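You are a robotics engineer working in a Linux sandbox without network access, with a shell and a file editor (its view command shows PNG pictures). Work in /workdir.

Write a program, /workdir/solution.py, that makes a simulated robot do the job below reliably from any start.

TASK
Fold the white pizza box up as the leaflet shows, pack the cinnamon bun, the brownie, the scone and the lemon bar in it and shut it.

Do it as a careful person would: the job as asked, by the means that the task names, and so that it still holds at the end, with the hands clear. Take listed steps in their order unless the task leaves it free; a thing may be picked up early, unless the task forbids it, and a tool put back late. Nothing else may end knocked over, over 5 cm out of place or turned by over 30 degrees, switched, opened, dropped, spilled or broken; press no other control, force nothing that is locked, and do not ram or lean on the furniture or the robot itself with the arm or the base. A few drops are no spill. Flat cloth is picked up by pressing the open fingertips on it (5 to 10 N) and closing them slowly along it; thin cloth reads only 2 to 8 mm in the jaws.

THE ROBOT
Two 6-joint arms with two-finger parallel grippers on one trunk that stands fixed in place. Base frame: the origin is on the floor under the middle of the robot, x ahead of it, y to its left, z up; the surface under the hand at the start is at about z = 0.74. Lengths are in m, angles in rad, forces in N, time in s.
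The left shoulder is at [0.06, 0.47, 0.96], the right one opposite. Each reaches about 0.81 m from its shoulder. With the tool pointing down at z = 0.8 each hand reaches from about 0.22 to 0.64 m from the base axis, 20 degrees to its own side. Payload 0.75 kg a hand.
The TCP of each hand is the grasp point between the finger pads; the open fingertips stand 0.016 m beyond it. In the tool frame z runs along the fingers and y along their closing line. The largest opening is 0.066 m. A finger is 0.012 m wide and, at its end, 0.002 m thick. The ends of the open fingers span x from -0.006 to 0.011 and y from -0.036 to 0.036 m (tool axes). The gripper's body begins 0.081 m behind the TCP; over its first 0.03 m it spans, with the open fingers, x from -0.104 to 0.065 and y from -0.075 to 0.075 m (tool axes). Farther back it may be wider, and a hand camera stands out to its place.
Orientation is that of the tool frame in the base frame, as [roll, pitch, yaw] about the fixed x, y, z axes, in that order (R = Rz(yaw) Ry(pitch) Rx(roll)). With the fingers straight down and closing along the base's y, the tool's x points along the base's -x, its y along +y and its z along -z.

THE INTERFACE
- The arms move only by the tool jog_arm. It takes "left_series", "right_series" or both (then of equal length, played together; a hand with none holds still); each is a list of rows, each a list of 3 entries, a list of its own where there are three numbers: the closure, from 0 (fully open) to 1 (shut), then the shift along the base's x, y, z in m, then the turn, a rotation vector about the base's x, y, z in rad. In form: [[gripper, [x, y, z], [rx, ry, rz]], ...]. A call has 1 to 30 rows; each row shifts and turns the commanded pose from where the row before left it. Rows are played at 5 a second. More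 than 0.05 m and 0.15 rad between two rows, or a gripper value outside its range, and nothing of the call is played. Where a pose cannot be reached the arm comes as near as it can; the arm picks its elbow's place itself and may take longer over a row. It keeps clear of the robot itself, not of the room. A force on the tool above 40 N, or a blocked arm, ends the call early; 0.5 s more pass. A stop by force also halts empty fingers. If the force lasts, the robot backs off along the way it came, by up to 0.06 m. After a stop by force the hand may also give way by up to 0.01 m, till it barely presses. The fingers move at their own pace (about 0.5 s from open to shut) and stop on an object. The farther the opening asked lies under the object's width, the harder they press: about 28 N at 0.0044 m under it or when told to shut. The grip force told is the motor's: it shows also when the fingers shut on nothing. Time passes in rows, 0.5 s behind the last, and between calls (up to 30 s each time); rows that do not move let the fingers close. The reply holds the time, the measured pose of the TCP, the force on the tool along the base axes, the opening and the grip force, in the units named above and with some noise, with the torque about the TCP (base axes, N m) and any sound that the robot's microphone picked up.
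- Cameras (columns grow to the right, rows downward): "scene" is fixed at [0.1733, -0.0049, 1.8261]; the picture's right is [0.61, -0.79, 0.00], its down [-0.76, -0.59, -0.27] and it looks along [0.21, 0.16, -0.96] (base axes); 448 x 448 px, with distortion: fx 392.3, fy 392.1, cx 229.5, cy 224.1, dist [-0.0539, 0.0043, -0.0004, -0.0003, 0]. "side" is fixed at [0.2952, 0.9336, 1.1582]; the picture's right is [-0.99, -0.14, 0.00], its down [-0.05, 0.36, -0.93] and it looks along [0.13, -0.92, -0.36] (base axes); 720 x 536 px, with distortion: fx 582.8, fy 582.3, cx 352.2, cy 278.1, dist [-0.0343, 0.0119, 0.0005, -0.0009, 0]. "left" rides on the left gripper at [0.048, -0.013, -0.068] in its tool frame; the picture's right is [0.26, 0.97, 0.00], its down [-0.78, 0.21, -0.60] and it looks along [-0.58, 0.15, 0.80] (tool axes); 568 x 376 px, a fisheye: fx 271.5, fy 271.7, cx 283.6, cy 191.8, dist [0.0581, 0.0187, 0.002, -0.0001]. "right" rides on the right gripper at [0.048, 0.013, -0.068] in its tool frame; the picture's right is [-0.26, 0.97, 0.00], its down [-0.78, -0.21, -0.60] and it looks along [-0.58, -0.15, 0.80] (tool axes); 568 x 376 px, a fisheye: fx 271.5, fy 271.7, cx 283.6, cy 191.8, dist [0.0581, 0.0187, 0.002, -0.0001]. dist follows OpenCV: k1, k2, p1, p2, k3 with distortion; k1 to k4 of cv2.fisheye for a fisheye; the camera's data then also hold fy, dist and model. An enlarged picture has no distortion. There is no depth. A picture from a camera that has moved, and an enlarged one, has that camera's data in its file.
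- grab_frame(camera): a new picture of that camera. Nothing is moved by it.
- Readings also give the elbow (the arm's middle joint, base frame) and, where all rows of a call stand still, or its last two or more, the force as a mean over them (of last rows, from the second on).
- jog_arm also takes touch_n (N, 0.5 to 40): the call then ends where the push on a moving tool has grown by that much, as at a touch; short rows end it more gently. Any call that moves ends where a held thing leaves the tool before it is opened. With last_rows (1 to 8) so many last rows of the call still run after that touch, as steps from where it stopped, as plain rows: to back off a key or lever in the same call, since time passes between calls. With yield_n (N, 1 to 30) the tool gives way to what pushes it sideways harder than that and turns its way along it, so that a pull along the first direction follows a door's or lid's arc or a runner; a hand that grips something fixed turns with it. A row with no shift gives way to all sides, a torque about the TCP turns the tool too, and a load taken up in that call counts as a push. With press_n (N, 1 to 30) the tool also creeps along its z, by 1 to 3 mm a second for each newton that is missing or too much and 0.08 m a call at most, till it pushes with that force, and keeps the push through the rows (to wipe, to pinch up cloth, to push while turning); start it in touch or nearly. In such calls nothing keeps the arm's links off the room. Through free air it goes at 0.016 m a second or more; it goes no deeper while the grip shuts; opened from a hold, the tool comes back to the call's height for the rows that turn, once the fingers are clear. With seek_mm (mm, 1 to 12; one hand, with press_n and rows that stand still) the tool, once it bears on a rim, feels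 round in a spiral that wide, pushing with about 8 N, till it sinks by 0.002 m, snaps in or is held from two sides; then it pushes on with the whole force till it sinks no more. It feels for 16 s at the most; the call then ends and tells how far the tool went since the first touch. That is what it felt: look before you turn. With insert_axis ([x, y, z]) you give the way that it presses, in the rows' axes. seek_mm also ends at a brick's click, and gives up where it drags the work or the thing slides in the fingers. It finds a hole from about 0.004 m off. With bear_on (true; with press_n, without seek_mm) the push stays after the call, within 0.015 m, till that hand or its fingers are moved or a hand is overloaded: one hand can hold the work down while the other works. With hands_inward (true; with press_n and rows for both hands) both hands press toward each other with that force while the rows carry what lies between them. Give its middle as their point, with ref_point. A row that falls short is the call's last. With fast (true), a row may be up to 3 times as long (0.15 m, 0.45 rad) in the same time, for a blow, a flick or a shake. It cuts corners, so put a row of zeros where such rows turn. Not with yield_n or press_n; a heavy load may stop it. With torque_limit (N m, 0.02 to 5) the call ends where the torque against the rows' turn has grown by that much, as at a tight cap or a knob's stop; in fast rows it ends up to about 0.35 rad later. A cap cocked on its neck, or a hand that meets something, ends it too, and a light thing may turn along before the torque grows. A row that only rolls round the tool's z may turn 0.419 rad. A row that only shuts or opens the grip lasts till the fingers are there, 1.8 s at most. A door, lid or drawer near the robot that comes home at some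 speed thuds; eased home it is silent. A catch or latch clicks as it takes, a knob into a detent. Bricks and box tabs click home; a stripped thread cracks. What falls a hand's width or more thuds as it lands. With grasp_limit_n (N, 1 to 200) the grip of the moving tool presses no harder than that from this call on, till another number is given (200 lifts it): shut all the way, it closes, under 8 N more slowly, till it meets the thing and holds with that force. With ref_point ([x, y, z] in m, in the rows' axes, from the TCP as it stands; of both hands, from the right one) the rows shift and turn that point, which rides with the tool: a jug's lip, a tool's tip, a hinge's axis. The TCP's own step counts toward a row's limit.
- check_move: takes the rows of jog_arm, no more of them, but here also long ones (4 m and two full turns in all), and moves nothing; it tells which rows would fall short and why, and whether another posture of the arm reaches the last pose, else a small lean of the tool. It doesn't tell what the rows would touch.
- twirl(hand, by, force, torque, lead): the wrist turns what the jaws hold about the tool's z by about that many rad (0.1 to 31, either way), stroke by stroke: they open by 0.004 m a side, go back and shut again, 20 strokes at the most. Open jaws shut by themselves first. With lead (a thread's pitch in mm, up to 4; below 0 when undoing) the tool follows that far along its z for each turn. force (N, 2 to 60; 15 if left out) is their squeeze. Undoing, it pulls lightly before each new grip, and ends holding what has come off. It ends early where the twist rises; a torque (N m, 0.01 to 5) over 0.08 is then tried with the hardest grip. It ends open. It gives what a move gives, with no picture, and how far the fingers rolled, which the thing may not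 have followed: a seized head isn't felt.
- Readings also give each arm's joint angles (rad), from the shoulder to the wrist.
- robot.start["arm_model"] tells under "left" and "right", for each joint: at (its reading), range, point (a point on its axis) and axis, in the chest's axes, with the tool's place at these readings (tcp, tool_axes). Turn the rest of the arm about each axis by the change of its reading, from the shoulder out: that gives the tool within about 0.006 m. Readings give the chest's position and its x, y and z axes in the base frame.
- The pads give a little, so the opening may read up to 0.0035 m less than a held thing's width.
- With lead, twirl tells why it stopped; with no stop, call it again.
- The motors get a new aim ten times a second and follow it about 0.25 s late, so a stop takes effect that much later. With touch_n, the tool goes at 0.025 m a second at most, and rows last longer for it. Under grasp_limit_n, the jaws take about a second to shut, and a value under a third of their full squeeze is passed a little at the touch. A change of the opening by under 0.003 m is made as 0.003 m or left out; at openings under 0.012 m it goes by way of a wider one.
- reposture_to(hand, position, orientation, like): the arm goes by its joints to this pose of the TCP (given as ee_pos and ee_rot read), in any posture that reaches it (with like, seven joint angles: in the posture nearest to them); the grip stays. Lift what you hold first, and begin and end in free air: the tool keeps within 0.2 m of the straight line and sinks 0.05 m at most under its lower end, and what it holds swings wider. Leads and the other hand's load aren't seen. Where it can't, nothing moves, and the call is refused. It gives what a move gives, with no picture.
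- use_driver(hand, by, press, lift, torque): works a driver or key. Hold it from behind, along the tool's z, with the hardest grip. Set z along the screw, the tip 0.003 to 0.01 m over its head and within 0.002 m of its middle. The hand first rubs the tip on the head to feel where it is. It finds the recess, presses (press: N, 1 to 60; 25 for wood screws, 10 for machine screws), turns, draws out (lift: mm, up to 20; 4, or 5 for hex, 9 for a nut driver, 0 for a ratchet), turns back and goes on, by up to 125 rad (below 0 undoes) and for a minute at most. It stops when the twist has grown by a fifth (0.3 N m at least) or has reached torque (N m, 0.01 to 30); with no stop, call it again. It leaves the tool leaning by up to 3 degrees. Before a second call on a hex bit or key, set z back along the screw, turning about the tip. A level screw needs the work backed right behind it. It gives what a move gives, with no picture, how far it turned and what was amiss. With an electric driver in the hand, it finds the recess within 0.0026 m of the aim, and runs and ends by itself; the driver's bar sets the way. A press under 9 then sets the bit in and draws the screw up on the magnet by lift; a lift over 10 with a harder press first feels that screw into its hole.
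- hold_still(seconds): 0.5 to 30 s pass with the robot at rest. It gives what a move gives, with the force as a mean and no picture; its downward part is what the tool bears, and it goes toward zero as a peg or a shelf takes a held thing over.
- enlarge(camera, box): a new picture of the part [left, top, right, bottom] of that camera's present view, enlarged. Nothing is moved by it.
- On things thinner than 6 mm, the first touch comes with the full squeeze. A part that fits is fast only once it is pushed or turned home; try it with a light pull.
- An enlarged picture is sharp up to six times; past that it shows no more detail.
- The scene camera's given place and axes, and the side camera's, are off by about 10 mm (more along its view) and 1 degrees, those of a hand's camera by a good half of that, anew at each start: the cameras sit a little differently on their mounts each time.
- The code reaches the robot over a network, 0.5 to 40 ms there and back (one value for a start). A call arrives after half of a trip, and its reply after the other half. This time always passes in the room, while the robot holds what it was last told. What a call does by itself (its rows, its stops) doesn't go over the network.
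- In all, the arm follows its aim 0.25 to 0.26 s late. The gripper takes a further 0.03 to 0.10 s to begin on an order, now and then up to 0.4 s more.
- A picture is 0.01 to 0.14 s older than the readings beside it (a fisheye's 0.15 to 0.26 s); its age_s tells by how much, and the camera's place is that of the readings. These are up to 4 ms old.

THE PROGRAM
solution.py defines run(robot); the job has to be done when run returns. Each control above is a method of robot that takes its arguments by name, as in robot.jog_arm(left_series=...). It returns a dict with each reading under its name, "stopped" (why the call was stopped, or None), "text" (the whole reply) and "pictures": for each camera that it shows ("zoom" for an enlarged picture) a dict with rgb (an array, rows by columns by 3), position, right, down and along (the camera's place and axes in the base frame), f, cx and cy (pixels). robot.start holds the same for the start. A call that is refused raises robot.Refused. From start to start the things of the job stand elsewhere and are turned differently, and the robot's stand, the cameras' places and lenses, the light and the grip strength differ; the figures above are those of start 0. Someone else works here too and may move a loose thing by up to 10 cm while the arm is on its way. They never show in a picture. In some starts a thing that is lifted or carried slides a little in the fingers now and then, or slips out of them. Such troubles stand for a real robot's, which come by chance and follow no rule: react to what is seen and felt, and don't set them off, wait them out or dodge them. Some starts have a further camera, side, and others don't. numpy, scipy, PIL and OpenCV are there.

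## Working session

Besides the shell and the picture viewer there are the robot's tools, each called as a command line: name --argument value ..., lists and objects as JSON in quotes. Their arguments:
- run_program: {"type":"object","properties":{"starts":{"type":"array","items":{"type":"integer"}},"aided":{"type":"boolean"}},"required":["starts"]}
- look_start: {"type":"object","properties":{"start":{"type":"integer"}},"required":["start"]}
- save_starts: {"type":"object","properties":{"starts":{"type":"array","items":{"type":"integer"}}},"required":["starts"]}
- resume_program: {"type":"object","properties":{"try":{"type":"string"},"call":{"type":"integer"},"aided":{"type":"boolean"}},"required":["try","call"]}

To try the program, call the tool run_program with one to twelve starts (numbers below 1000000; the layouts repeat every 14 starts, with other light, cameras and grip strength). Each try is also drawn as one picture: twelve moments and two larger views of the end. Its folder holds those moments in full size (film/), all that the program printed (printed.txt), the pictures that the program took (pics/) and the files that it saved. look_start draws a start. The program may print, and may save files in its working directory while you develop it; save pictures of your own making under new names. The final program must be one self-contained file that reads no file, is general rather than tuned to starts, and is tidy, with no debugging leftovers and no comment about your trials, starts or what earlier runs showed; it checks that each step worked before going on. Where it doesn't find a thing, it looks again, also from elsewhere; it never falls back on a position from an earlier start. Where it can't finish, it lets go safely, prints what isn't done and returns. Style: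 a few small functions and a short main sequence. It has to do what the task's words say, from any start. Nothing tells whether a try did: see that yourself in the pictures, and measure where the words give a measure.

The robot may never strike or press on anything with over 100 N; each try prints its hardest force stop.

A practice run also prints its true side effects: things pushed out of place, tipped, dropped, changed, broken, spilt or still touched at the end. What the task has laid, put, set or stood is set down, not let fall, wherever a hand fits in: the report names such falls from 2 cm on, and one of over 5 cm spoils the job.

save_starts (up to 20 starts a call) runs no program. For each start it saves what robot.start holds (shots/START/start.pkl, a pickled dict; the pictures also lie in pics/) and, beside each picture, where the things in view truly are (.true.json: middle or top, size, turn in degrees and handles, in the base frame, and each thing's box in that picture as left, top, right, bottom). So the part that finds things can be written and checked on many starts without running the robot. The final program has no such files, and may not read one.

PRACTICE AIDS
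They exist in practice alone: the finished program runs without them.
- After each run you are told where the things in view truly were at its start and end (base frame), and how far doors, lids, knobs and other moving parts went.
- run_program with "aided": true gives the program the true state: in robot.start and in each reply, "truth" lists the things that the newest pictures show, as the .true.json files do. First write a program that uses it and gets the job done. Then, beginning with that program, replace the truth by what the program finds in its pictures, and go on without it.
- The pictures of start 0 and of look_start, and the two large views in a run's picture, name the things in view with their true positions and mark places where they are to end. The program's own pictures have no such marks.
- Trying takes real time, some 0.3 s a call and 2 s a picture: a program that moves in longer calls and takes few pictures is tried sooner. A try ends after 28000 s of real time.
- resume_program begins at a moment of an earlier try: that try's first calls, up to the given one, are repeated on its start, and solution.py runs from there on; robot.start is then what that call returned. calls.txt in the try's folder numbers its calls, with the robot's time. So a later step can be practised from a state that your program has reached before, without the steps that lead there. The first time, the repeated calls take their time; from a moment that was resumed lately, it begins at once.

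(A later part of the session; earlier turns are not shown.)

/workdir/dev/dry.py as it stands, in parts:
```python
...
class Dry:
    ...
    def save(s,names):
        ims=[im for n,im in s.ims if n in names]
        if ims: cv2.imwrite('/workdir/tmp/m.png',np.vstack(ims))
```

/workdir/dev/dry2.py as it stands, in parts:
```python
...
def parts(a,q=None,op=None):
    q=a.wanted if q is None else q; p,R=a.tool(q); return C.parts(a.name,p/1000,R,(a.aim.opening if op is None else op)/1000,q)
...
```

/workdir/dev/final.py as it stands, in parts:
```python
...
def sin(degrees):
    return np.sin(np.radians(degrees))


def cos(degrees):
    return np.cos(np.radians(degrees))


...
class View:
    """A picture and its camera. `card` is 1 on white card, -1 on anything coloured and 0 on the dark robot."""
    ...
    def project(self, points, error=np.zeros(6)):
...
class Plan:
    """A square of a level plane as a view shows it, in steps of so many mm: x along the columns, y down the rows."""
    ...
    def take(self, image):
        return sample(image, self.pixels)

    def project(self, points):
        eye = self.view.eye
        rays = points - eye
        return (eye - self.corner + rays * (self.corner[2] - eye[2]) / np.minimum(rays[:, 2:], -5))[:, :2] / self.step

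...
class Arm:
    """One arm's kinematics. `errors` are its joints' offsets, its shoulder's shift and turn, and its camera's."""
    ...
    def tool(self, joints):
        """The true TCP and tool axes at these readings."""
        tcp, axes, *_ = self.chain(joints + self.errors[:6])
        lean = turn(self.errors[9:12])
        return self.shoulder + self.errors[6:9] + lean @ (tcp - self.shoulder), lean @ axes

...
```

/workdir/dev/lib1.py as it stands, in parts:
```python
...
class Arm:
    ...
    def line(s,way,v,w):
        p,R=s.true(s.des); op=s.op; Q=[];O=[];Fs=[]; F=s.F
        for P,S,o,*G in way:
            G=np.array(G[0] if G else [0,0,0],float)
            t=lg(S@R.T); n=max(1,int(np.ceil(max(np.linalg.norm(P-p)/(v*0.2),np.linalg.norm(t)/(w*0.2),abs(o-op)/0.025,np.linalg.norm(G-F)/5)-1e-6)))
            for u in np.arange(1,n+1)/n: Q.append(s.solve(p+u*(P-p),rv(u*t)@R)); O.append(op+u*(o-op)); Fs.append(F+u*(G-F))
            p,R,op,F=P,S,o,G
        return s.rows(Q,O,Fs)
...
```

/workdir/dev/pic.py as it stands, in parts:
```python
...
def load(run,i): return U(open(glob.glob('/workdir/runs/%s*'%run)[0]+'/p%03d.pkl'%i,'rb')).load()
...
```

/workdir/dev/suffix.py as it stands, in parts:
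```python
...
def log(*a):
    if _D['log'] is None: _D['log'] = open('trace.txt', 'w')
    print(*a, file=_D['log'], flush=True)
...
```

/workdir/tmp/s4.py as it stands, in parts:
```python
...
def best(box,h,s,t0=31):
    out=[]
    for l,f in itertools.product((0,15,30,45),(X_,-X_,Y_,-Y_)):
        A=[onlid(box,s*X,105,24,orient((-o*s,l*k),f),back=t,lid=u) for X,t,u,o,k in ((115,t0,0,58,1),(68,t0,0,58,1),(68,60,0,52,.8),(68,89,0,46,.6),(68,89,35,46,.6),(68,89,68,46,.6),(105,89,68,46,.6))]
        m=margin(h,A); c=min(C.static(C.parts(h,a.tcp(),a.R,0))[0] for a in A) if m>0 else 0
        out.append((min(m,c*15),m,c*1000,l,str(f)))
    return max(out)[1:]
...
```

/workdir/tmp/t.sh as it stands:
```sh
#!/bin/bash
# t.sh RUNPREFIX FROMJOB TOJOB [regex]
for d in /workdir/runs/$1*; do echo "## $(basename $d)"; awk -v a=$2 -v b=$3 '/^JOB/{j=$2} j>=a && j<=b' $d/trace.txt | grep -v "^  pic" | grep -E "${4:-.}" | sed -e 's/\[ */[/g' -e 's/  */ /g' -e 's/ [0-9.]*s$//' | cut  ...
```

```bash
cd /workdir && tmp/t.sh 066_start22 0 2 | grep -v "reposture" | head -70; python3 dev/pic.py 450 066_start22:2 066_start22:6 066_start22:7 2>&1 | tail -3; cat dev/pic.py
```

```text
## 066_start22
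JOB 0 find the blank call 0
 L2 [363. -121.4 -39.5] moved [-2. 3.6 0.5] mis 0.02 err [13. 2.6 -1.5]
 align True [268. 270. 80.2 0.1] [14.3 5.4 -5.7] [-0.3 0.6 -0.1]
JOB 1 slide the blank into reach call 4
c5 6s survey:787 | l e[-1 -1 2] F[0 1 4] o66.0 | r e[1 -2 0] F[-3 -2 -2] o66.0
 L3 [362.9 -121.3 -39.4] moved [-0.1 0.1 0. ] mis 0.01 err [12.9 2.7 -1.4]
 food cinnamon bun 0.53 [594.5 25. 750. ] 0 err [-2.5 0. ] yaw -32.0 tilt 0
 food lemon bar 0.37 [353. 40. 750.] 45 err [-292. -64.] yaw 53.0 tilt 0
 food brownie 0.93 [539. 73. 750.] 65 err [17. -1.] yaw -26.0 tilt 0
 food scone 0.92 [587. 149.5 750. ] 0 err [17. -2.5] yaw -12.0 tilt 0
 food brownie 0.90 [540. 72.5 750. ] 60 err [18. -1.5] yaw -26.0 tilt 0
 food cinnamon bun 0.93 [611.5 22.5 750. ] 0 err [14.5 -2.5] yaw -32.0 tilt 0
 food lemon bar 0.82 [662.5 100.5 750. ] 50 err [17.5 -3.5] yaw 53.0 tilt 0
 food brownie 0.94 [538. 72. 750.] 65 err [16. -2.] yaw -26.0 tilt 0
 food scone 0.98 [587.5 150. 750. ] 0 err [17.5 -2. ] yaw -12.0 tilt 0
c13 11s slide:874 | r e[-1 -1 0] F[0 5 -1] o45.9
 L8 [362.8 -121.3 -39.4] moved [-0.1 0. 0. ] mis 0.01 err [12.8 2.7 -1.4]
c15 13s slide:876 | r e[-2 -2 -1] F[-1 -2 -2] o45.9
c16 14s slide:878 | r e[-2 -5 2] F[1 8 -28] o45.9
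c17 15s slide:878 | r e[-2 -4 1] F[0 -1 -10] o45.9
c18 17s slide:888 | r e[-3 1 0] F[3 1 -18] o45.6
c19 18s slide:889 | r e[0 2 0] F[1 1 4] o45.9
 L9 [391.2 -127.6 -17. ] moved [-8.8 0.4 -15. ] mis 0.43 err [6.2 -6.6 19. ]
 L11 [397.7 -119. -37.4] moved [-2.3 -1. -0.4] mis 0.05 err [12.7 2. -1.4]
c23 22s slide:874 | r e[1 0 0] F[-2 -6 2] o45.9
 L12 [397.6 -119. -37.3] moved [-0.1 -0. 0. ] mis 0.01 err [12.6 2. -1.3]
c25 24s slide:876 | r e[0 -1 -1] F[1 -1 -2] o45.9
c26 25s slide:878 | r e[-1 -5 0] F[0 7 -22] o45.6
c27 27s slide:888 | r e[-3 -2 0] F[6 5 -5] o45.6
c28 28s slide:889 | r e[1 1 1] F[2 1 4] o45.9
 L13 [397.2 -127.6 -17. ] moved [-2.8 0.4 -15. ] mis 0.43 err [5.2 -6.6 17. ]
 L15 [405. -119.1 -35.3] moved [-0. -1.1 1.7] mis 0.05 err [13. 1.9 -1.3]
c32 32s slide:874 | r e[1 0 0] F[-2 -6 2] o45.9
 L16 [405. -119.1 -35.4] moved [0.1 -0. -0.1] mis 0.01 err [13. 1.9 -1.4]
c34 34s slide:876 | r e[0 0 0] F[-1 -1 -2] o45.9
c35 35s slide:878 | r e[-1 -4 0] F[0 7 -24] o45.9
c36 38s slide:888 | r e[-4 -1 1] F[4 2 -2] o45.9
c37 39s slide:889 | r e[0 1 0] F[1 1 2] o45.9
 L17 [396. -125.6 -17. ] moved [-4. 2.4 -15. ] mis 0.43 err [3. -5.6 17. ]
 L19 [406.4 -118.8 -35. ] moved [-3.6 -0.8 2. ] mis 0.05 err [13.4 1.2 -1. ]
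c41 43s slide:874 | r e[1 -1 0] F[-2 -6 1] o45.9
 L20 [406.5 -118.7 -35. ] moved [0.1 0.1 0.1] mis 0.01 err [13.5 1.3 -1. ]
c43 44s slide:876 | r e[-1 -1 -1] F[0 -1 -2] o45.9
c44 46s slide:878 | r e[-1 -5 -1] F[1 6 -22] o45.9
c45 47s slide:888 | r e[-3 0 2] F[5 4 -4] o45.9
c46 49s slide:889 | r e[-1 1 1] F[1 1 2] o45.9
 L21 [398.4 -123.4 -17. ] moved [-1.6 4.6 -15. ] mis 0.43 err [3.4 -4.4 17. ]
 L23 [407.3 -117.8 -34.6] moved [-2.7 0.2 2.4] mis 0.05 err [12.3 1.2 -0.6]
JOB 2 calibrate the arms call 49
c50 53s calibrate:751 | l e[0 1 -1] F[3 0 2] o66.0 | r e[-1 0 1] F[-2 -2 -2] o45.9
 L24 [407.4 -118.1 -34.8] moved [0.2 -0.3 -0.1] mis 0.01 err [12.4 0.9 -0.8]
c54 59s calibrate:758 | l e[1 0 2] F[8 -2 -1] o66.0
c55 60s calibrate:759 | l e[1 0 2] F[9 -2 0] o66.0 | r e[0 0 0] F[-1 0 -1] o45.9
 L25 [403.3 -128.9 -37. ] moved [-4.1 -10.8 -2.3] mis 0.30 err [8.3 -9.9 -3. ]
 align True [62. 62. 23.5 0.1] [17.3 -8.6 -9.9] [0.1 0.6 0.2]
c57 62s calibrate:758 | l e[0 1 2] F[10 -1 1] o66.0
c58 63s calibrate:759 | l e[1 0 2] F[11 -1 0] o66.0 | r e[0 0 -1] F[0 -1 0] o45.9
 L26 [407.9 -137. -36.8] moved [0.5 -18.9 -2.1] mis 0.37 err [12.9 -18. -2.8]
 align True [144. 144. 66.1 0.1] [19.1 -20.8 -6.5] [1.4 1.7 -0.2]
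c60 68s calibrate:762 | l e[0 -1 3] F[-4 -1 -2] o66.0
 !! not yet
c62 69s calibrate:751 | l e[0 0 -2] F[2 0 3] o66.0 | r e[0 0 2] F[0 0 4] o45.9
 L27 [407.6 -117.8 -34.8] moved [0.2 0.3 0. ] mis 0.01 err [12.6 1.2 -0.8]
c66 75s calibrate:758 | l e[0 0 0] F[9 -3 0] o66.0
c67 76s calibrate:759 | l e[2 0 0] F[7 -2 0] o66.0 | r e[0 0 -1] F[-1 -1 -1] o45.9
 L28 [403.9 -132.1 -36.9] moved [-3.7 -14.4 -2.1] mis 0.29 err [8.9 -13.1 -2.9]
 align False [60. 61. 23.4 0.1] [17.7 -12. -10. ] [0.1 0.5 0.4]
c69 78s calibrate:758 | l e[1 0 2] F[10 -1 -1] o66.0
c70 79s calibrate:759 | l e[1 -1 2] F[10 0 0] o66.0 | r e[-1 -1 -1] F[0 0 -1] o45.9
"""pic.py RUN:idx ... -> tmp/m.png raw pictures (zoomed) with overlay plans below"""
import sys,pickle,glob,cv2,numpy as np
sys.path.append('/workdir/dev'); import final as S
class U(pickle.Unpickler):
    def persistent_load(s,n): return getattr(S,n)
def load(run,i): return U(open(glob.glob('/workdir/runs/%s*'%run)[0]+'/p%03d.pkl'%i,'rb')).load()
if __name__=='__main__':
    ims=[]
    for a in sys.argv[2:]:
        run,i=a.split(':'); d=load(run,int(i)); W=int(sys.argv[1])
        z=glob.glob('/workdir/runs/%s*/z%03d.png'%(run,int(i)))
        im=cv2.imread(z[0]) if z else np.ascontiguousarray(np.asarray(d['p']['rgb'])[...,::-1])
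        im=cv2.resize(im,(W,W),interpolation=cv2.INTER_CUBIC); cv2.putText(im,a,(5,18),0,0.55,(0,255,255),1); ims.append(im)
    n=max(1,1300//W); ims+=[ims[0]*0]*(-len(ims)%n if len(ims)>n else 0)
    cv2.imwrite('/workdir/tmp/m.png',np.vstack([np.hstack(ims[k:k+n]) for k in range(0,len(ims),n)]))
```

```bash
cd /workdir && python3 dev/pic.py 430 066_start22:8 066_start22:11 066_start22:24; tmp/t.sh 066_start2[36] 1 23 "JOB|!!|slide:889|drag_to|stopped" | awk '/^JOB/{j=$0; next} {if(j!="")print j; j=""; print}' | cut -c1-90 | head -70
```

```text
## 066_start23
JOB 1 slide the blank into reach call 4
c18 20s slide:889 | l e[1 -2 3] F[-1 0 3] o49.9 | r e[3 1 1] F[0 1 3] o46.0
c25 29s slide:889 | l e[-1 -3 2] F[0 -1 3] o49.9 | r e[3 0 2] F[-1 0 2] o46.0
c32 37s slide:889 | l e[3 2 1] F[0 0 3] o49.9 | r e[2 0 2] F[0 1 3] o46.0
c39 45s slide:889 | l e[4 0 3] F[1 0 2] o49.9 | r e[-1 1 4] F[0 0 3] o46.0
JOB 3 place the blank call 113
c126 183s slide:889 | l e[2 0 2] F[0 0 2] o49.9 | r e[2 -1 2] F[0 1 2] o46.0
c133 191s slide:889 | l e[2 1 3] F[-1 0 3] o49.9 | r e[1 -1 0] F[0 0 4] o46.0
c140 199s slide:889 | l e[2 0 2] F[0 0 4] o49.9 | r e[4 -2 1] F[-1 -1 2] o46.0
c147 207s slide:889 | l e[3 0 2] F[0 0 4] o49.9 | r e[3 -2 1] F[0 0 3] o46.0
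JOB 4 fold the near side wall call 148
c154 216s slide:889 | l e[2 1 3] F[0 -1 3] o49.9 | r e[3 -3 2] F[-1 0 3] o46.0
c161 224s slide:889 | l e[2 1 0] F[1 0 3] o49.9 | r e[4 -1 1] F[0 1 2] o46.0
c168 232s slide:889 | l e[4 1 2] F[0 0 3] o49.9 | r e[4 -1 1] F[-1 0 3] o46.0
JOB 6 fold the far back ear call 206
c212 332s slide:889 | l e[2 1 3] F[0 0 3] o50.3 | r e[3 0 3] F[0 1 3] o45.6
JOB 8 fold the far front ear call 245
c251 421s slide:889 | l e[1 -2 2] F[-1 0 2] o50.3 | r e[4 -3 4] F[0 0 2] o46.4
c258 429s slide:889 | l e[3 0 2] F[0 1 3] o50.3 | r e[3 -1 0] F[1 0 4] o46.4
c265 438s slide:889 | l e[1 1 3] F[0 -2 3] o50.3 | r e[2 0 2] F[0 0 3] o46.4
JOB 9 fold the near front ear call 282
c288 486s slide:889 | l e[3 1 2] F[0 0 4] o50.3 | r e[2 -1 1] F[0 -1 3] o46.4
c295 494s slide:889 | l e[1 0 2] F[-1 0 3] o50.3 | r e[3 -2 1] F[-1 2 4] o46.4
c302 502s slide:889 | l e[2 -1 1] F[0 0 4] o50.3 | r e[3 -1 3] F[1 -1 2] o46.4
JOB 10 raise the front wall call 319
c325 550s slide:889 | l e[2 -1 2] F[1 1 3] o50.3 | r e[3 0 3] F[0 1 3] o46.4
c332 559s slide:889 | l e[2 0 2] F[0 0 3] o50.3 | r e[4 -1 2] F[-1 0 2] o46.4
c339 567s slide:889 | l e[3 1 3] F[-1 -1 3] o50.3 | r e[3 1 2] F[0 0 3] o46.4
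JOB 11 roll the front wall over call 356
 >> stopped in row 2 (left hand): the held thing left the tool; the commanded pose is now 
JOB 12 raise the back wall call 383
c388 671s drag_to:1133 | l e[0 1 -1] F[-4 8 3] o8.6
c389 672s drag_to:1135 | l e[-2 2 -3] F[1 -1 -9] o8.6
JOB 16 crease the far wing call 438
c439 796s drag_to:1133 | l e[0 -1 1] F[5 -7 -2] o8.6
c440 797s drag_to:1135 | l e[-3 2 -4] F[-4 3 -10] o8.6
JOB 18 stand the lid up call 469
c470 867s drag_to:1133 | l e[-2 1 -3] F[-6 8 4] o8.6
c471 868s drag_to:1135 | l e[-3 1 -4] F[3 -1 -12] o8.6
JOB 19 pack the cinnamon bun call 484
c486 901s drag_to:1133 | l e[-1 -1 0] F[-4 4 3] o8.6
c487 902s drag_to:1135 | l e[-3 3 -4] F[0 -1 -8] o8.6
JOB 22 pack the scone call 542
c548 1003s drag_to:1133 | l e[0 0 -1] F[2 -6 -1] o8.6
c549 1004s drag_to:1135 | l e[-1 1 -2] F[-2 3 -12] o8.6
JOB 23 shut the lid call 570
c575 1050s drag_to:1133 | l e[0 2 -1] F[3 -5 0] o8.6
c576 1051s drag_to:1135 | l e[-1 3 -4] F[-1 0 -9] o8.6
## 066_start26
JOB 1 slide the blank into reach call 4
c17 21s slide:889 | l e[-2 -3 1] F[0 -1 4] o50.0 | r e[3 1 2] F[0 0 2] o45.9
c24 30s slide:889 | l e[-2 -1 1] F[0 0 3] o50.0 | r e[2 1 1] F[-1 -1 4] o45.9
c31 38s slide:889 | l e[2 0 3] F[1 -1 3] o50.0 | r e[1 2 1] F[0 0 3] o45.9
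c38 46s slide:889 | l e[3 1 2] F[0 -1 3] o50.0 | r e[0 1 1] F[0 0 2] o45.9
JOB 3 place the blank call 112
c125 185s slide:889 | l e[3 2 1] F[1 0 3] o50.0 | r e[0 3 2] F[-1 0 3] o45.9
c132 193s slide:889 | l e[3 2 1] F[-1 -1 4] o50.0 | r e[2 1 2] F[-1 0 2] o45.9
JOB 5 fold the far side wall call 150
c156 241s slide:889 | l e[2 -1 2] F[0 0 2] o50.0 | r e[3 -2 2] F[0 1 3] o45.9
JOB 8 fold the far front ear call 209
c215 383s slide:889 | l e[0 -1 1] F[0 -1 3] o51.3 | r e[3 0 2] F[0 0 2] o45.9
c222 391s slide:889 | l e[3 -1 1] F[0 0 3] o51.3 | r e[4 0 1] F[-1 1 4] o45.9
c229 399s slide:889 | l e[2 -1 2] F[0 -1 2] o51.3 | r e[5 0 2] F[0 0 4] o45.9
JOB 9 fold the near front ear call 246
c252 447s slide:889 | l e[3 0 2] F[-1 0 3] o49.6 | r e[3 -1 2] F[0 0 2] o45.9
c259 455s slide:889 | l e[3 0 2] F[-1 0 3] o49.6 | r e[4 -1 2] F[-1 0 3] o45.9
c266 463s slide:889 | l e[2 1 2] F[0 0 4] o49.6 | r e[4 -2 1] F[1 0 3] o45.9
JOB 10 raise the front wall call 283
c289 511s slide:889 | l e[2 0 1] F[0 0 3] o51.3 | r e[4 0 2] F[0 -1 3] o45.9
```

View /workdir/tmp/m.png

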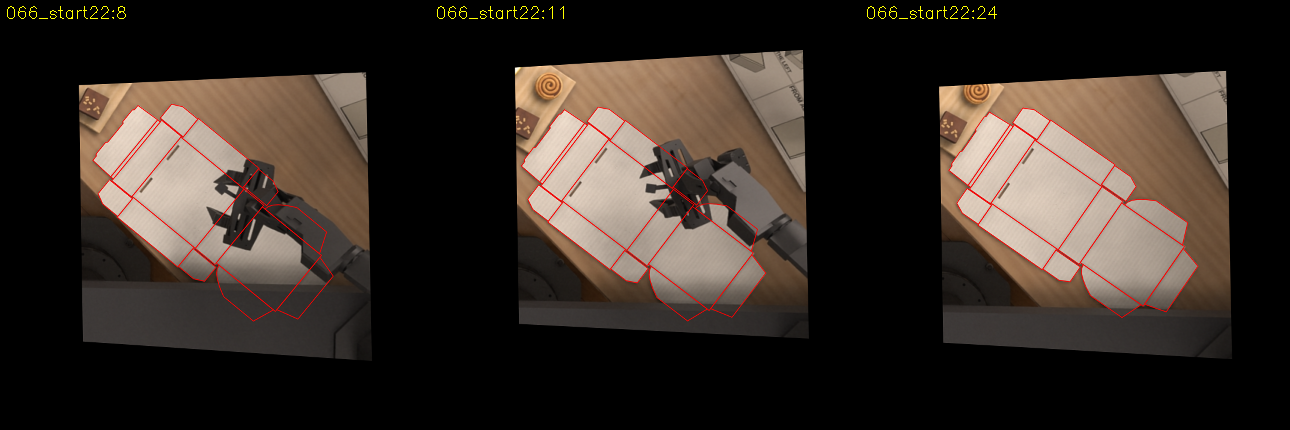

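```bash
cd /workdir && tmp/t.sh 066_start23 1 10 "JOB|slide:889| L" | awk '/^JOB/{print} /slide:889/{f=1;next} f&&/ L/{print; f=0}' | cut -c1-100; tmp/t.sh 066_start26 3 10 "JOB|slide:889| L" | awk '/^JOB/{print} /slide:889/{f=1;next} f&&/ L/{print; f=0}' | cut -c1-100; cat > tmp/mv.py <<'E'
import sys,glob,re; sys.path.append('dev'); import pic,numpy as np
run=sys.argv[1]; last={}
for f in sorted(glob.glob(f'runs/{run}*/p[0-9]*.pkl')):
    i=int(f[-7:-4]); d=pic.load(run,i)
    for t in d['truth']:
        if 'leaflet' in t['name'] or 'board' in t['name']:
            v=np.r_[np.array(t['centre'][:2])*1000,t['yaw']]
            if t['name'] not in last or np.abs(v-last[t['name']]).max()>1.5: print(i,t['name'],v); last[t['name']]=v
E
python3 tmp/mv.py 066_start23; python3 tmp/mv.py 066_start26
```

```text
JOB 1 slide the blank into reach call 4
 L9 [391.4 -144.9 -6.8] moved [-8.6 -0.9 -3.8] mis 0.03 err [-5.6 -16.9 0.2]
 L11 [401.7 -141.5 -5.6] moved [1.7 2.5 -2.6] mis 0.05 err [-5.3 -16.5 0.4]
 L13 [401.6 -141.7 -5.4] moved [1.6 2.3 -2.4] mis 0.05 err [-5.4 -16.7 0.6]
 L15 [401.6 -141.7 -5.5] moved [1.6 2.3 -2.5] mis 0.05 err [-6.4 -16.7 0.5]
JOB 2 calibrate the arms call 40
JOB 3 place the blank call 113
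 L42 [403.5 -126. -5.6] moved [3.5 2. -1.6] mis 0.05 err [-1.5 1. 0.4]
 L44 [403.8 -126.9 -5.4] moved [3.8 1.1 -1.4] mis 0.05 err [-1.2 1.1 0.6]
 L46 [403.9 -126.9 -5.5] moved [3.9 1.1 -1.5] mis 0.05 err [-2.1 1.1 0.5]
 L48 [403.5 -127. -5.4] moved [3.5 1. -1.4] mis 0.05 err [-1.5 1. -0.4]
JOB 4 fold the near side wall call 148
 L50 [403.7 -127.5 -5.4] moved [3.7 0.5 -1.4] mis 0.05 err [-1.3 0.5 -0.4]
 L52 [403.8 -127.9 -5.4] moved [3.8 0.1 -1.4] mis 0.05 err [-1.2 1.1 -0.4]
 L54 [403.7 -128. -5.5] moved [3.7 0. -1.5] mis 0.05 err [-1.3 1. -0.5]
JOB 5 fold the far side wall call 186
JOB 6 fold the far back ear call 206
 L62 [400.4 -129.5 -6.1] moved [4.4 2.5 -1.1] mis 0.06 err [-2.6 1.5 -0.1]
JOB 7 fold the near back ear call 229
JOB 8 fold the far front ear call 245
 L68 [393.1 -106. -0.1] moved [13.1 -3. -2.1] mis 0.06 err [-1.9 1. -0.1]
 L70 [387. -104.7 1.4] moved [7. -1.7 -0.6] mis 0.05 err [-2. 0.3 0.4]
 L72 [385.4 -104.2 1.9] moved [5.4 -1.2 -0.1] mis 0.06 err [-1.6 0.8 -0.1]
JOB 9 fold the near front ear call 282
 L76 [386.6 -103. 1.9] moved [6.6 0. -0.1] mis 0.05 err [-1.4 1. -0.1]
 L78 [386.3 -104. 1.7] moved [6.3 -1. -0.3] mis 0.05 err [-1.7 1. -0.3]
 L80 [386.5 -104.1 1.9] moved [6.5 -1.1 -0.1] mis 0.05 err [-1.5 0.9 -0.1]
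JOB 10 raise the front wall call 319
 L84 [386.7 -103.4 1.9] moved [6.7 -0.4 -0.1] mis 0.05 err [-2.3 1.6 -0.1]
 L86 [386.7 -103.9 2.1] moved [6.7 -0.9 0.1] mis 0.05 err [-1.3 1.1 0.1]
 L88 [386.1 -103.4 2.3] moved [6.1 -0.4 0.3] mis 0.05 err [-1.9 0.6 0.3]
JOB 3 place the blank call 112
 L40 [402.7 -136.7 -3. ] moved [2.7 7.3 -2. ] mis 0.01 err [-1.3 -2.7 -0. ]
 L42 [402.2 -141.4 -2.5] moved [2.2 2.6 -1.5] mis 0.01 err [-1.8 -2.4 -0.5]
JOB 4 fold the near side wall call 133
JOB 5 fold the far side wall call 150
 L47 [397.1 -144.6 -1.3] moved [5.1 -0.6 -0.3] mis 0.01 err [-1.9 -2.6 -0.3] NFE=4/-24
JOB 6 fold the far back ear call 177
JOB 7 fold the near back ear call 193
JOB 8 fold the far front ear call 209
 L56 [390.2 -109.1 2.2] moved [14.2 -6.1 0.2] mis 0.01 err [-1.8 -3.1 0.2] NFE=4/-24 FFE=2/-31
 L58 [382.7 -105.1 2.5] moved [6.7 -2.1 0.5] mis 0.01 err [-2.3 -2.1 -0.5] NFE=4/-24 FFE=2/-31
 L60 [382.4 -105. 2.4] moved [6.4 -2. 0.4] mis 0.01 err [-1.6 -3. -0.6] NFE=4/-24 FFE=2/-31
JOB 9 fold the near front ear call 246
 L64 [382.4 -104.5 2.4] moved [6.4 -1.5 0.4] mis 0.01 err [-1.6 -2.5 -0.6] NFE=4/-24
 L66 [382.6 -105.1 2.4] moved [6.6 -2.1 0.4] mis 0.01 err [-1.4 -3.1 -0.6] NFE=4/-24
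 L68 [382.4 -105.3 2.4] moved [6.4 -2.3 0.4] mis 0.01 err [-1.6 -3.3 -0.6] NFE=4/-24
JOB 10 raise the front wall call 283
 L72 [383. -104.7 2.4] moved [7. -1.7 0.4] mis 0.01 err [-2. -2.7 0.4]
 L74 [382.3 -104.7 2.4] moved [6.3 -1.7 0.4] mis 0.01 err [-1.7 -2.7 0.4]
 L76 [382. -105.1 2.4] moved [6. -2.1 0.4] mis 0.01 err [-2. -3.1 -0.6]
1 box leaflet [ 587. -429. -121.]
17 bun board [571. 113. 143.]
60 box leaflet [ 604. -433. -123.]
118 bun board [572. 118. 141.]
15 bun board [542. 120.  33.]
28 box leaflet [ 634. -372. -114.]
```

```bash
cd /workdir && tmp/t.sh 066_start23 4 5 | tail -42 | cut -c1-130; python3 dev/pic.py 430 066_start23:56 066_start23:58 066_start23:59
```

```text
c166 229s slide:878 | l e[-2 3 1] F[6 -7 -21] o49.9 | r e[-2 -6 -1] F[3 6 -25] o45.6
c167 231s slide:888 | l e[4 4 0] F[-1 0 -6] o49.9 | r e[0 -6 1] F[5 5 -7] o46.0
c168 232s slide:889 | l e[4 1 2] F[0 0 3] o49.9 | r e[4 -1 1] F[-1 0 3] o46.0
 L54 [403.7 -128. -5.5] moved [3.7 0. -1.5] mis 0.05 err [-1.3 1. -0.5]
c170 235s start_near_side:925 | l e[0 -1 2] F[7 -5 -2] o49.9 | r e[1 -5 -1] F[-3 -3 2] o65.9
 L55 [403.7 -128. -5.3] moved [-0. 0. 0.2] mis 0.02 err [-1.3 1. -0.3]
c172 238s start_near_side:928 | l e[0 0 0] F[0 0 -24] o49.9 | r e[-3 -5 -4] F[2 2 -2] o65.9
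c173 239s start_near_side:929 | r e[-3 -4 1] F[6 8 -14] o65.9
c174 240s start_near_side:931 | l e[1 0 0] F[-14 7 -23] o49.5 | r e[0 -2 1] F[17 10 -13] o65.9
c175 243s start_near_side:934 | r e[-3 -3 -2] F[14 3 1] o65.9
c176 244s start_near_side:936 | l e[0 0 0] F[2 0 -14] o49.5 | r e[1 -3 -1] F[-2 -4 3] o65.9
 L56 [403.8 -128. -5.3] moved [0.1 -0. 0. ] mis 0.02 err [-1.2 1. -0.3]
c178 247s fold_side:980 | l e[1 1 0] F[2 0 -23] o49.5 | r e[-2 1 0] F[3 3 -4] o49.5
c179 252s fold_side:983 | l e[0 2 -1] F[-5 4 -24] o49.5 | r e[0 2 8] F[9 8 -22] o21.8
c180 259s fold_side:985 | l e[0 2 -1] F[-3 0 -24] o49.5 | r e[3 2 1] F[3 1 -8] o20.7
c181 261s fold_side:987 | l e[0 2 -1] F[2 -2 -10] o49.9 | r e[4 -1 1] F[0 1 3] o50.3
c182 263s fold_side:989 | l e[3 1 0] F[-3 3 3] o49.9 | r e[3 -2 0] F[0 0 4] o50.3
c183 267s fold_side:990 | l e[-1 -4 -1] F[-3 0 -1] o49.9 | r e[1 -3 -1] F[-1 -2 -2] o50.3
c184 267s reposture:546 | l e[-2 0 -2] F[1 0 -1] o49.9
c185 268s reposture:546 | r e[-1 -1 -1] F[-1 2 0] o50.3
 L57 [405.1 -126.7 -5.4] moved [1.3 1.2 -0.1] mis 0.02 err [-0.9 1.3 -0.4] NS=92/92 NFE=-34/? NBE=-33/-34
JOB 5 fold the far side wall call 186
c187 274s start_far_side:951 | l e[0 -1 2] F[4 -3 -3] o40.2 | r e[2 0 0] F[5 4 -2] o40.6
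 L58 [405.2 -126.8 -5.3] moved [0.1 -0. 0.1] mis 0.06 err [-0.8 1.2 -0.3]
c189 276s start_far_side:953 | l e[2 -3 2] F[3 -4 -2] o40.2 | r e[-1 -3 4] F[8 5 -25] o40.2
c190 280s start_far_side:954 | l e[0 -4 2] F[3 -5 -6] o2.7
c191 282s start_far_side:955 | l e[0 -3 2] F[2 -1 3] o2.3
c192 287s start_far_side:956 | l e[1 -2 2] F[-1 1 2] o2.3 | r e[-1 -2 5] F[4 3 -27] o40.2
c193 288s start_far_side:957 | l e[0 -2 0] F[-7 8 4] o2.3
c194 290s start_far_side:958 | r e[2 0 3] F[0 0 3] o40.6
c195 293s start_far_side:959 | l e[-2 3 -3] F[-4 4 3] o36.3
c196 296s start_far_side:960 | l e[-1 -1 3] F[6 -6 -1] o44.5 | r e[-1 2 1] F[7 5 0] o50.3
 L59 [406.8 -124.2 -5.9] moved [1.6 2.5 -0.6] mis 0.05 err [-1.2 0.8 0.1]
c198 299s fold_side:980 | l e[-1 2 0] F[7 -7 -28] o44.1 | r e[-2 0 -1] F[-1 -1 -2] o50.3
c199 304s fold_side:983 | l e[-1 1 0] F[3 0 -14] o45.2 | r e[7 0 9] F[-4 1 -18] o19.9
c200 311s fold_side:985 | l e[-1 1 0] F[4 -1 -14] o45.2 | r e[5 0 6] F[-4 1 -17] o19.9
c201 313s fold_side:987 | l e[-1 1 0] F[1 -1 -12] o44.9 | r e[0 1 -1] F[0 -1 3] o49.9
c202 315s fold_side:989 | l e[0 -1 2] F[0 0 3] o44.5 | r e[0 1 0] F[0 -1 4] o49.9
c203 318s fold_side:990 | l e[0 -1 0] F[-1 0 -2] o44.5 | r e[-1 -1 -1] F[-2 -2 -1] o49.9
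c204 319s reposture:546 | l e[-1 0 -1] F[-1 1 -2] o44.5
c205 320s reposture:546 | r e[-1 -1 -1] F[0 0 0] o49.9
 L60 [405.9 -126.7 -7.1] moved [-0.9 -2.5 -1.2] mis 0.02 err [-2.1 1.3 -0.1] FS=86/? FFE=-15/? FBE=-13/-14
```

View /workdir/tmp/m.png

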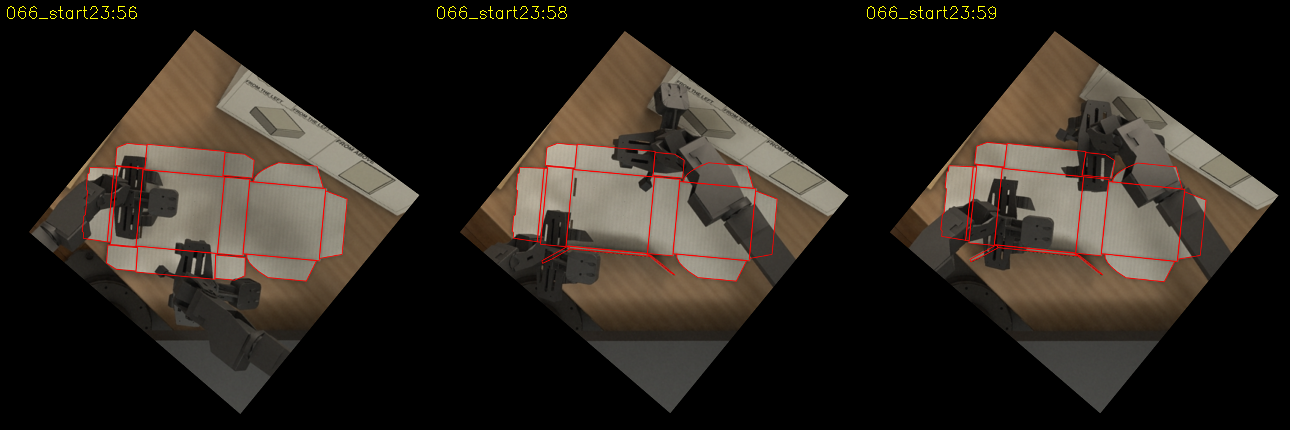

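```bash
cd /workdir && cat > tmp/lc.py <<'E'
import sys,pickle,glob; sys.path.append('dev')
import numpy as np, final as S, clear as C
start=pickle.load(open('shots/1/start.pkl','rb')); arm=S.Arm('right',start)
f=open(glob.glob(f'runs/{sys.argv[1]}*')[0]+'/log.pkl','rb'); cx,cy,yaw=eval(sys.argv[2])
u=np.array([S.cos(yaw),S.sin(yaw),0]); n=np.array([-u[1],u[0],0]); o=np.array([cx,cy,740])-96.5*n; up=n*.454+S.Z*.891
while 1:
    try: d=pickle.load(f)
    except EOFError: break
    arm.errors=d['right']['errors']; q=d['right']['q']; p,R=arm.tool(q); best=(999,'')
    for a,P in C.parts('right',p/1000,R,0.05,q).items():
        L=(P*1000-o)@np.c_[u,up,np.cross(u,up)]; off=np.hypot(np.maximum(abs(L[:,0])-210,0),np.maximum(L[:,1]-297,0)); best=min(best,(np.hypot(off,L[:,2]).min(),a))
    if best[0]<45 and 'right' in d['moved']: print(d['call'],d['where'],'%.0f'%best[0],best[1],d['right']['load'][:3])
E
python3 tmp/lc.py 066_start23 "587,-429,-121"; python3 - <<'E'
import sys; sys.path.append('/workdir/dev'); import pic
for i in range(40,62):
    d=pic.load('066_start23',i); print(i,[(t['centre'],t['yaw']) for t in d['truth'] if 'leaflet' in t['name']],end='')
E
```

```text
189 start_far_side:953 37 d405 [-8.2 -4.7 25.1]
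473 stand_lid:1264 25 d405 [ 1.1 -0.3  2.7]
474 stand_lid:1265 36 d405 [ 3.3 -2.2 -3.8]
475 stand_lid:1266 40 d405 [-1.4 -0.3  2.6]
40 [([0.587, -0.429, 0.873], -121.0)]41 []42 []43 []44 []45 []46 []47 []48 []49 []50 []51 []52 []53 []54 []55 []56 []57 [([0.588, -0.429, 0.873], -121.0)]58 []59 []60 [([0.604, -0.433, 0.873], -123.0)]61 []
```

```bash
cd /workdir && ls runs/066_start23/film | head -20; ls shots/*/pics/000_side.png; python3 -c "
from PIL import Image
import glob
fs=sorted(glob.glob('runs/066_start23/film/*'))
ims=[Image.open(f).convert('RGB') for f in (fs[3],fs[-1])]+[Image.open('shots/8/pics/000_side.png').convert('RGB')]
print([m.size for m in ims])
W=Image.new('RGB',(1500,400))
for i,m in enumerate(ims): m.thumbnail((500,400)); W.paste(m,(500*i,0))
W.save('tmp/m.png')"
```

```text
00_0s.png
01_26s.png
02_77s.png
03_120s.png
04_172s.png
05_267s.png
06_380s.png
07_581s.png
08_683s.png
09_804s.png
10_997s.png
11_1116s.png
shots/0/pics/000_side.png
shots/1/pics/000_side.png
shots/10/pics/000_side.png
shots/11/pics/000_side.png
shots/12/pics/000_side.png
shots/13/pics/000_side.png
shots/2/pics/000_side.png
shots/3/pics/000_side.png
shots/4/pics/000_side.png
shots/5/pics/000_side.png
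shots/6/pics/000_side.png
shots/7/pics/000_side.png
shots/8/pics/000_side.png
shots/9/pics/000_side.png
[(640, 400), (640, 400), (720, 536)]
```

View /workdir/tmp/m.png

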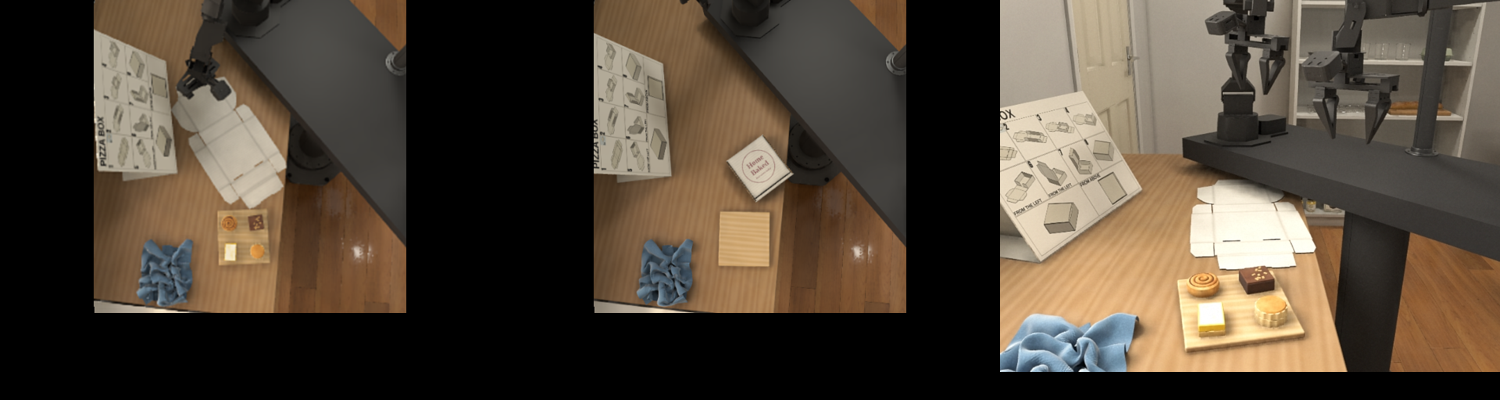

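```bash
cd /workdir && cat > tmp/lv.py <<'E'
import sys; sys.path.append('/workdir/dev'); import pic,numpy as np,cv2,final as S
ims=[]
for i in (57,58,59,60):
    d=pic.load('066_start23',i); v=S.View(d['p']); v.eye,v.axes=d['scene']; pl=S.Plan(v,[530,-340,740],220,1.2)
    im=np.clip(pl.take(v.rgb)[...,::-1]*1.5,0,255).astype('u1').copy(); P=pl.project(np.array([[612,-199,740],[396,-559,740.]])).astype(int); cv2.line(im,tuple(P[0]),tuple(P[1]),(0,0,255))
    ims.append(im.transpose(1,0,2)[::-1,::-1])
cv2.imwrite('tmp/m.png',np.hstack(ims))
E
python3 tmp/lv.py
```

```text
(no output)
```

View /workdir/tmp/m.png

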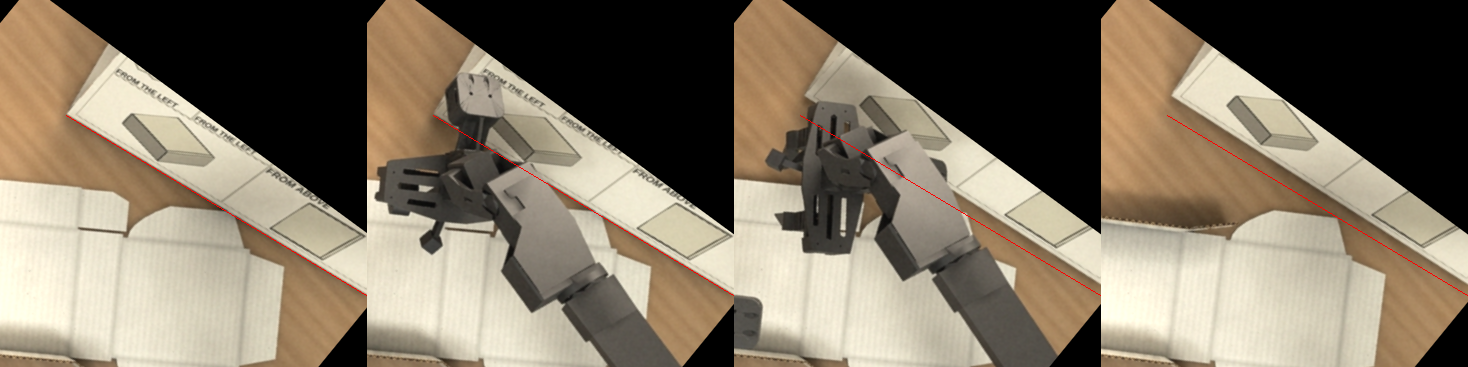

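```bash
cd /workdir && cat > tmp/lv.py <<'E'
import sys; sys.path.append('/workdir/dev'); import pic,numpy as np,cv2,final as S
d=pic.load('066_start23',1); v=S.View(d['p']); v.eye,v.axes=pic.load('066_start23',60)['scene']
im=cv2.resize(np.asarray(d['p']['rgb'])[...,::-1],None,fx=2,fy=2,interpolation=cv2.INTER_CUBIC)
u=np.array([S.cos(-121),S.sin(-121),0]); n=np.array([-u[1],u[0],0]); o=np.array([587,-429,740])-96.5*n
for lean,c in ((10,(255,0,0)),(19,(0,255,0)),(27,(0,0,255))):
    up=265*(n*np.tan(np.radians(lean))+S.Z); P=v.project(np.array([o-210*u,o+210*u,o+210*u+up,o-210*u+up]))*2+0.5; cv2.polylines(im,[P.round().astype('i4')],True,c)
cv2.imwrite('tmp/m.png',im[130:560,450:])
E
python3 tmp/lv.py
```

```text
(no output)
```

View /workdir/tmp/m.png

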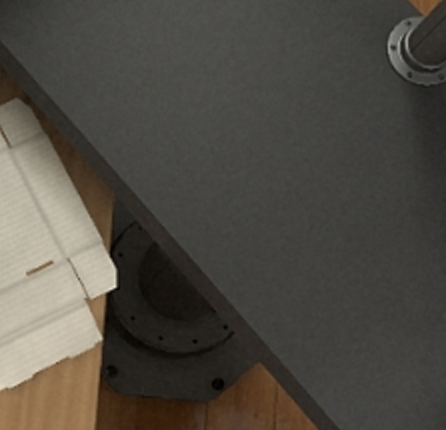

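```bash
cd /workdir && sed -i 's/im\[130:560,450:\]/im[60:620,:400]/' tmp/lv.py && python3 tmp/lv.py
```

```text
(no output)
```

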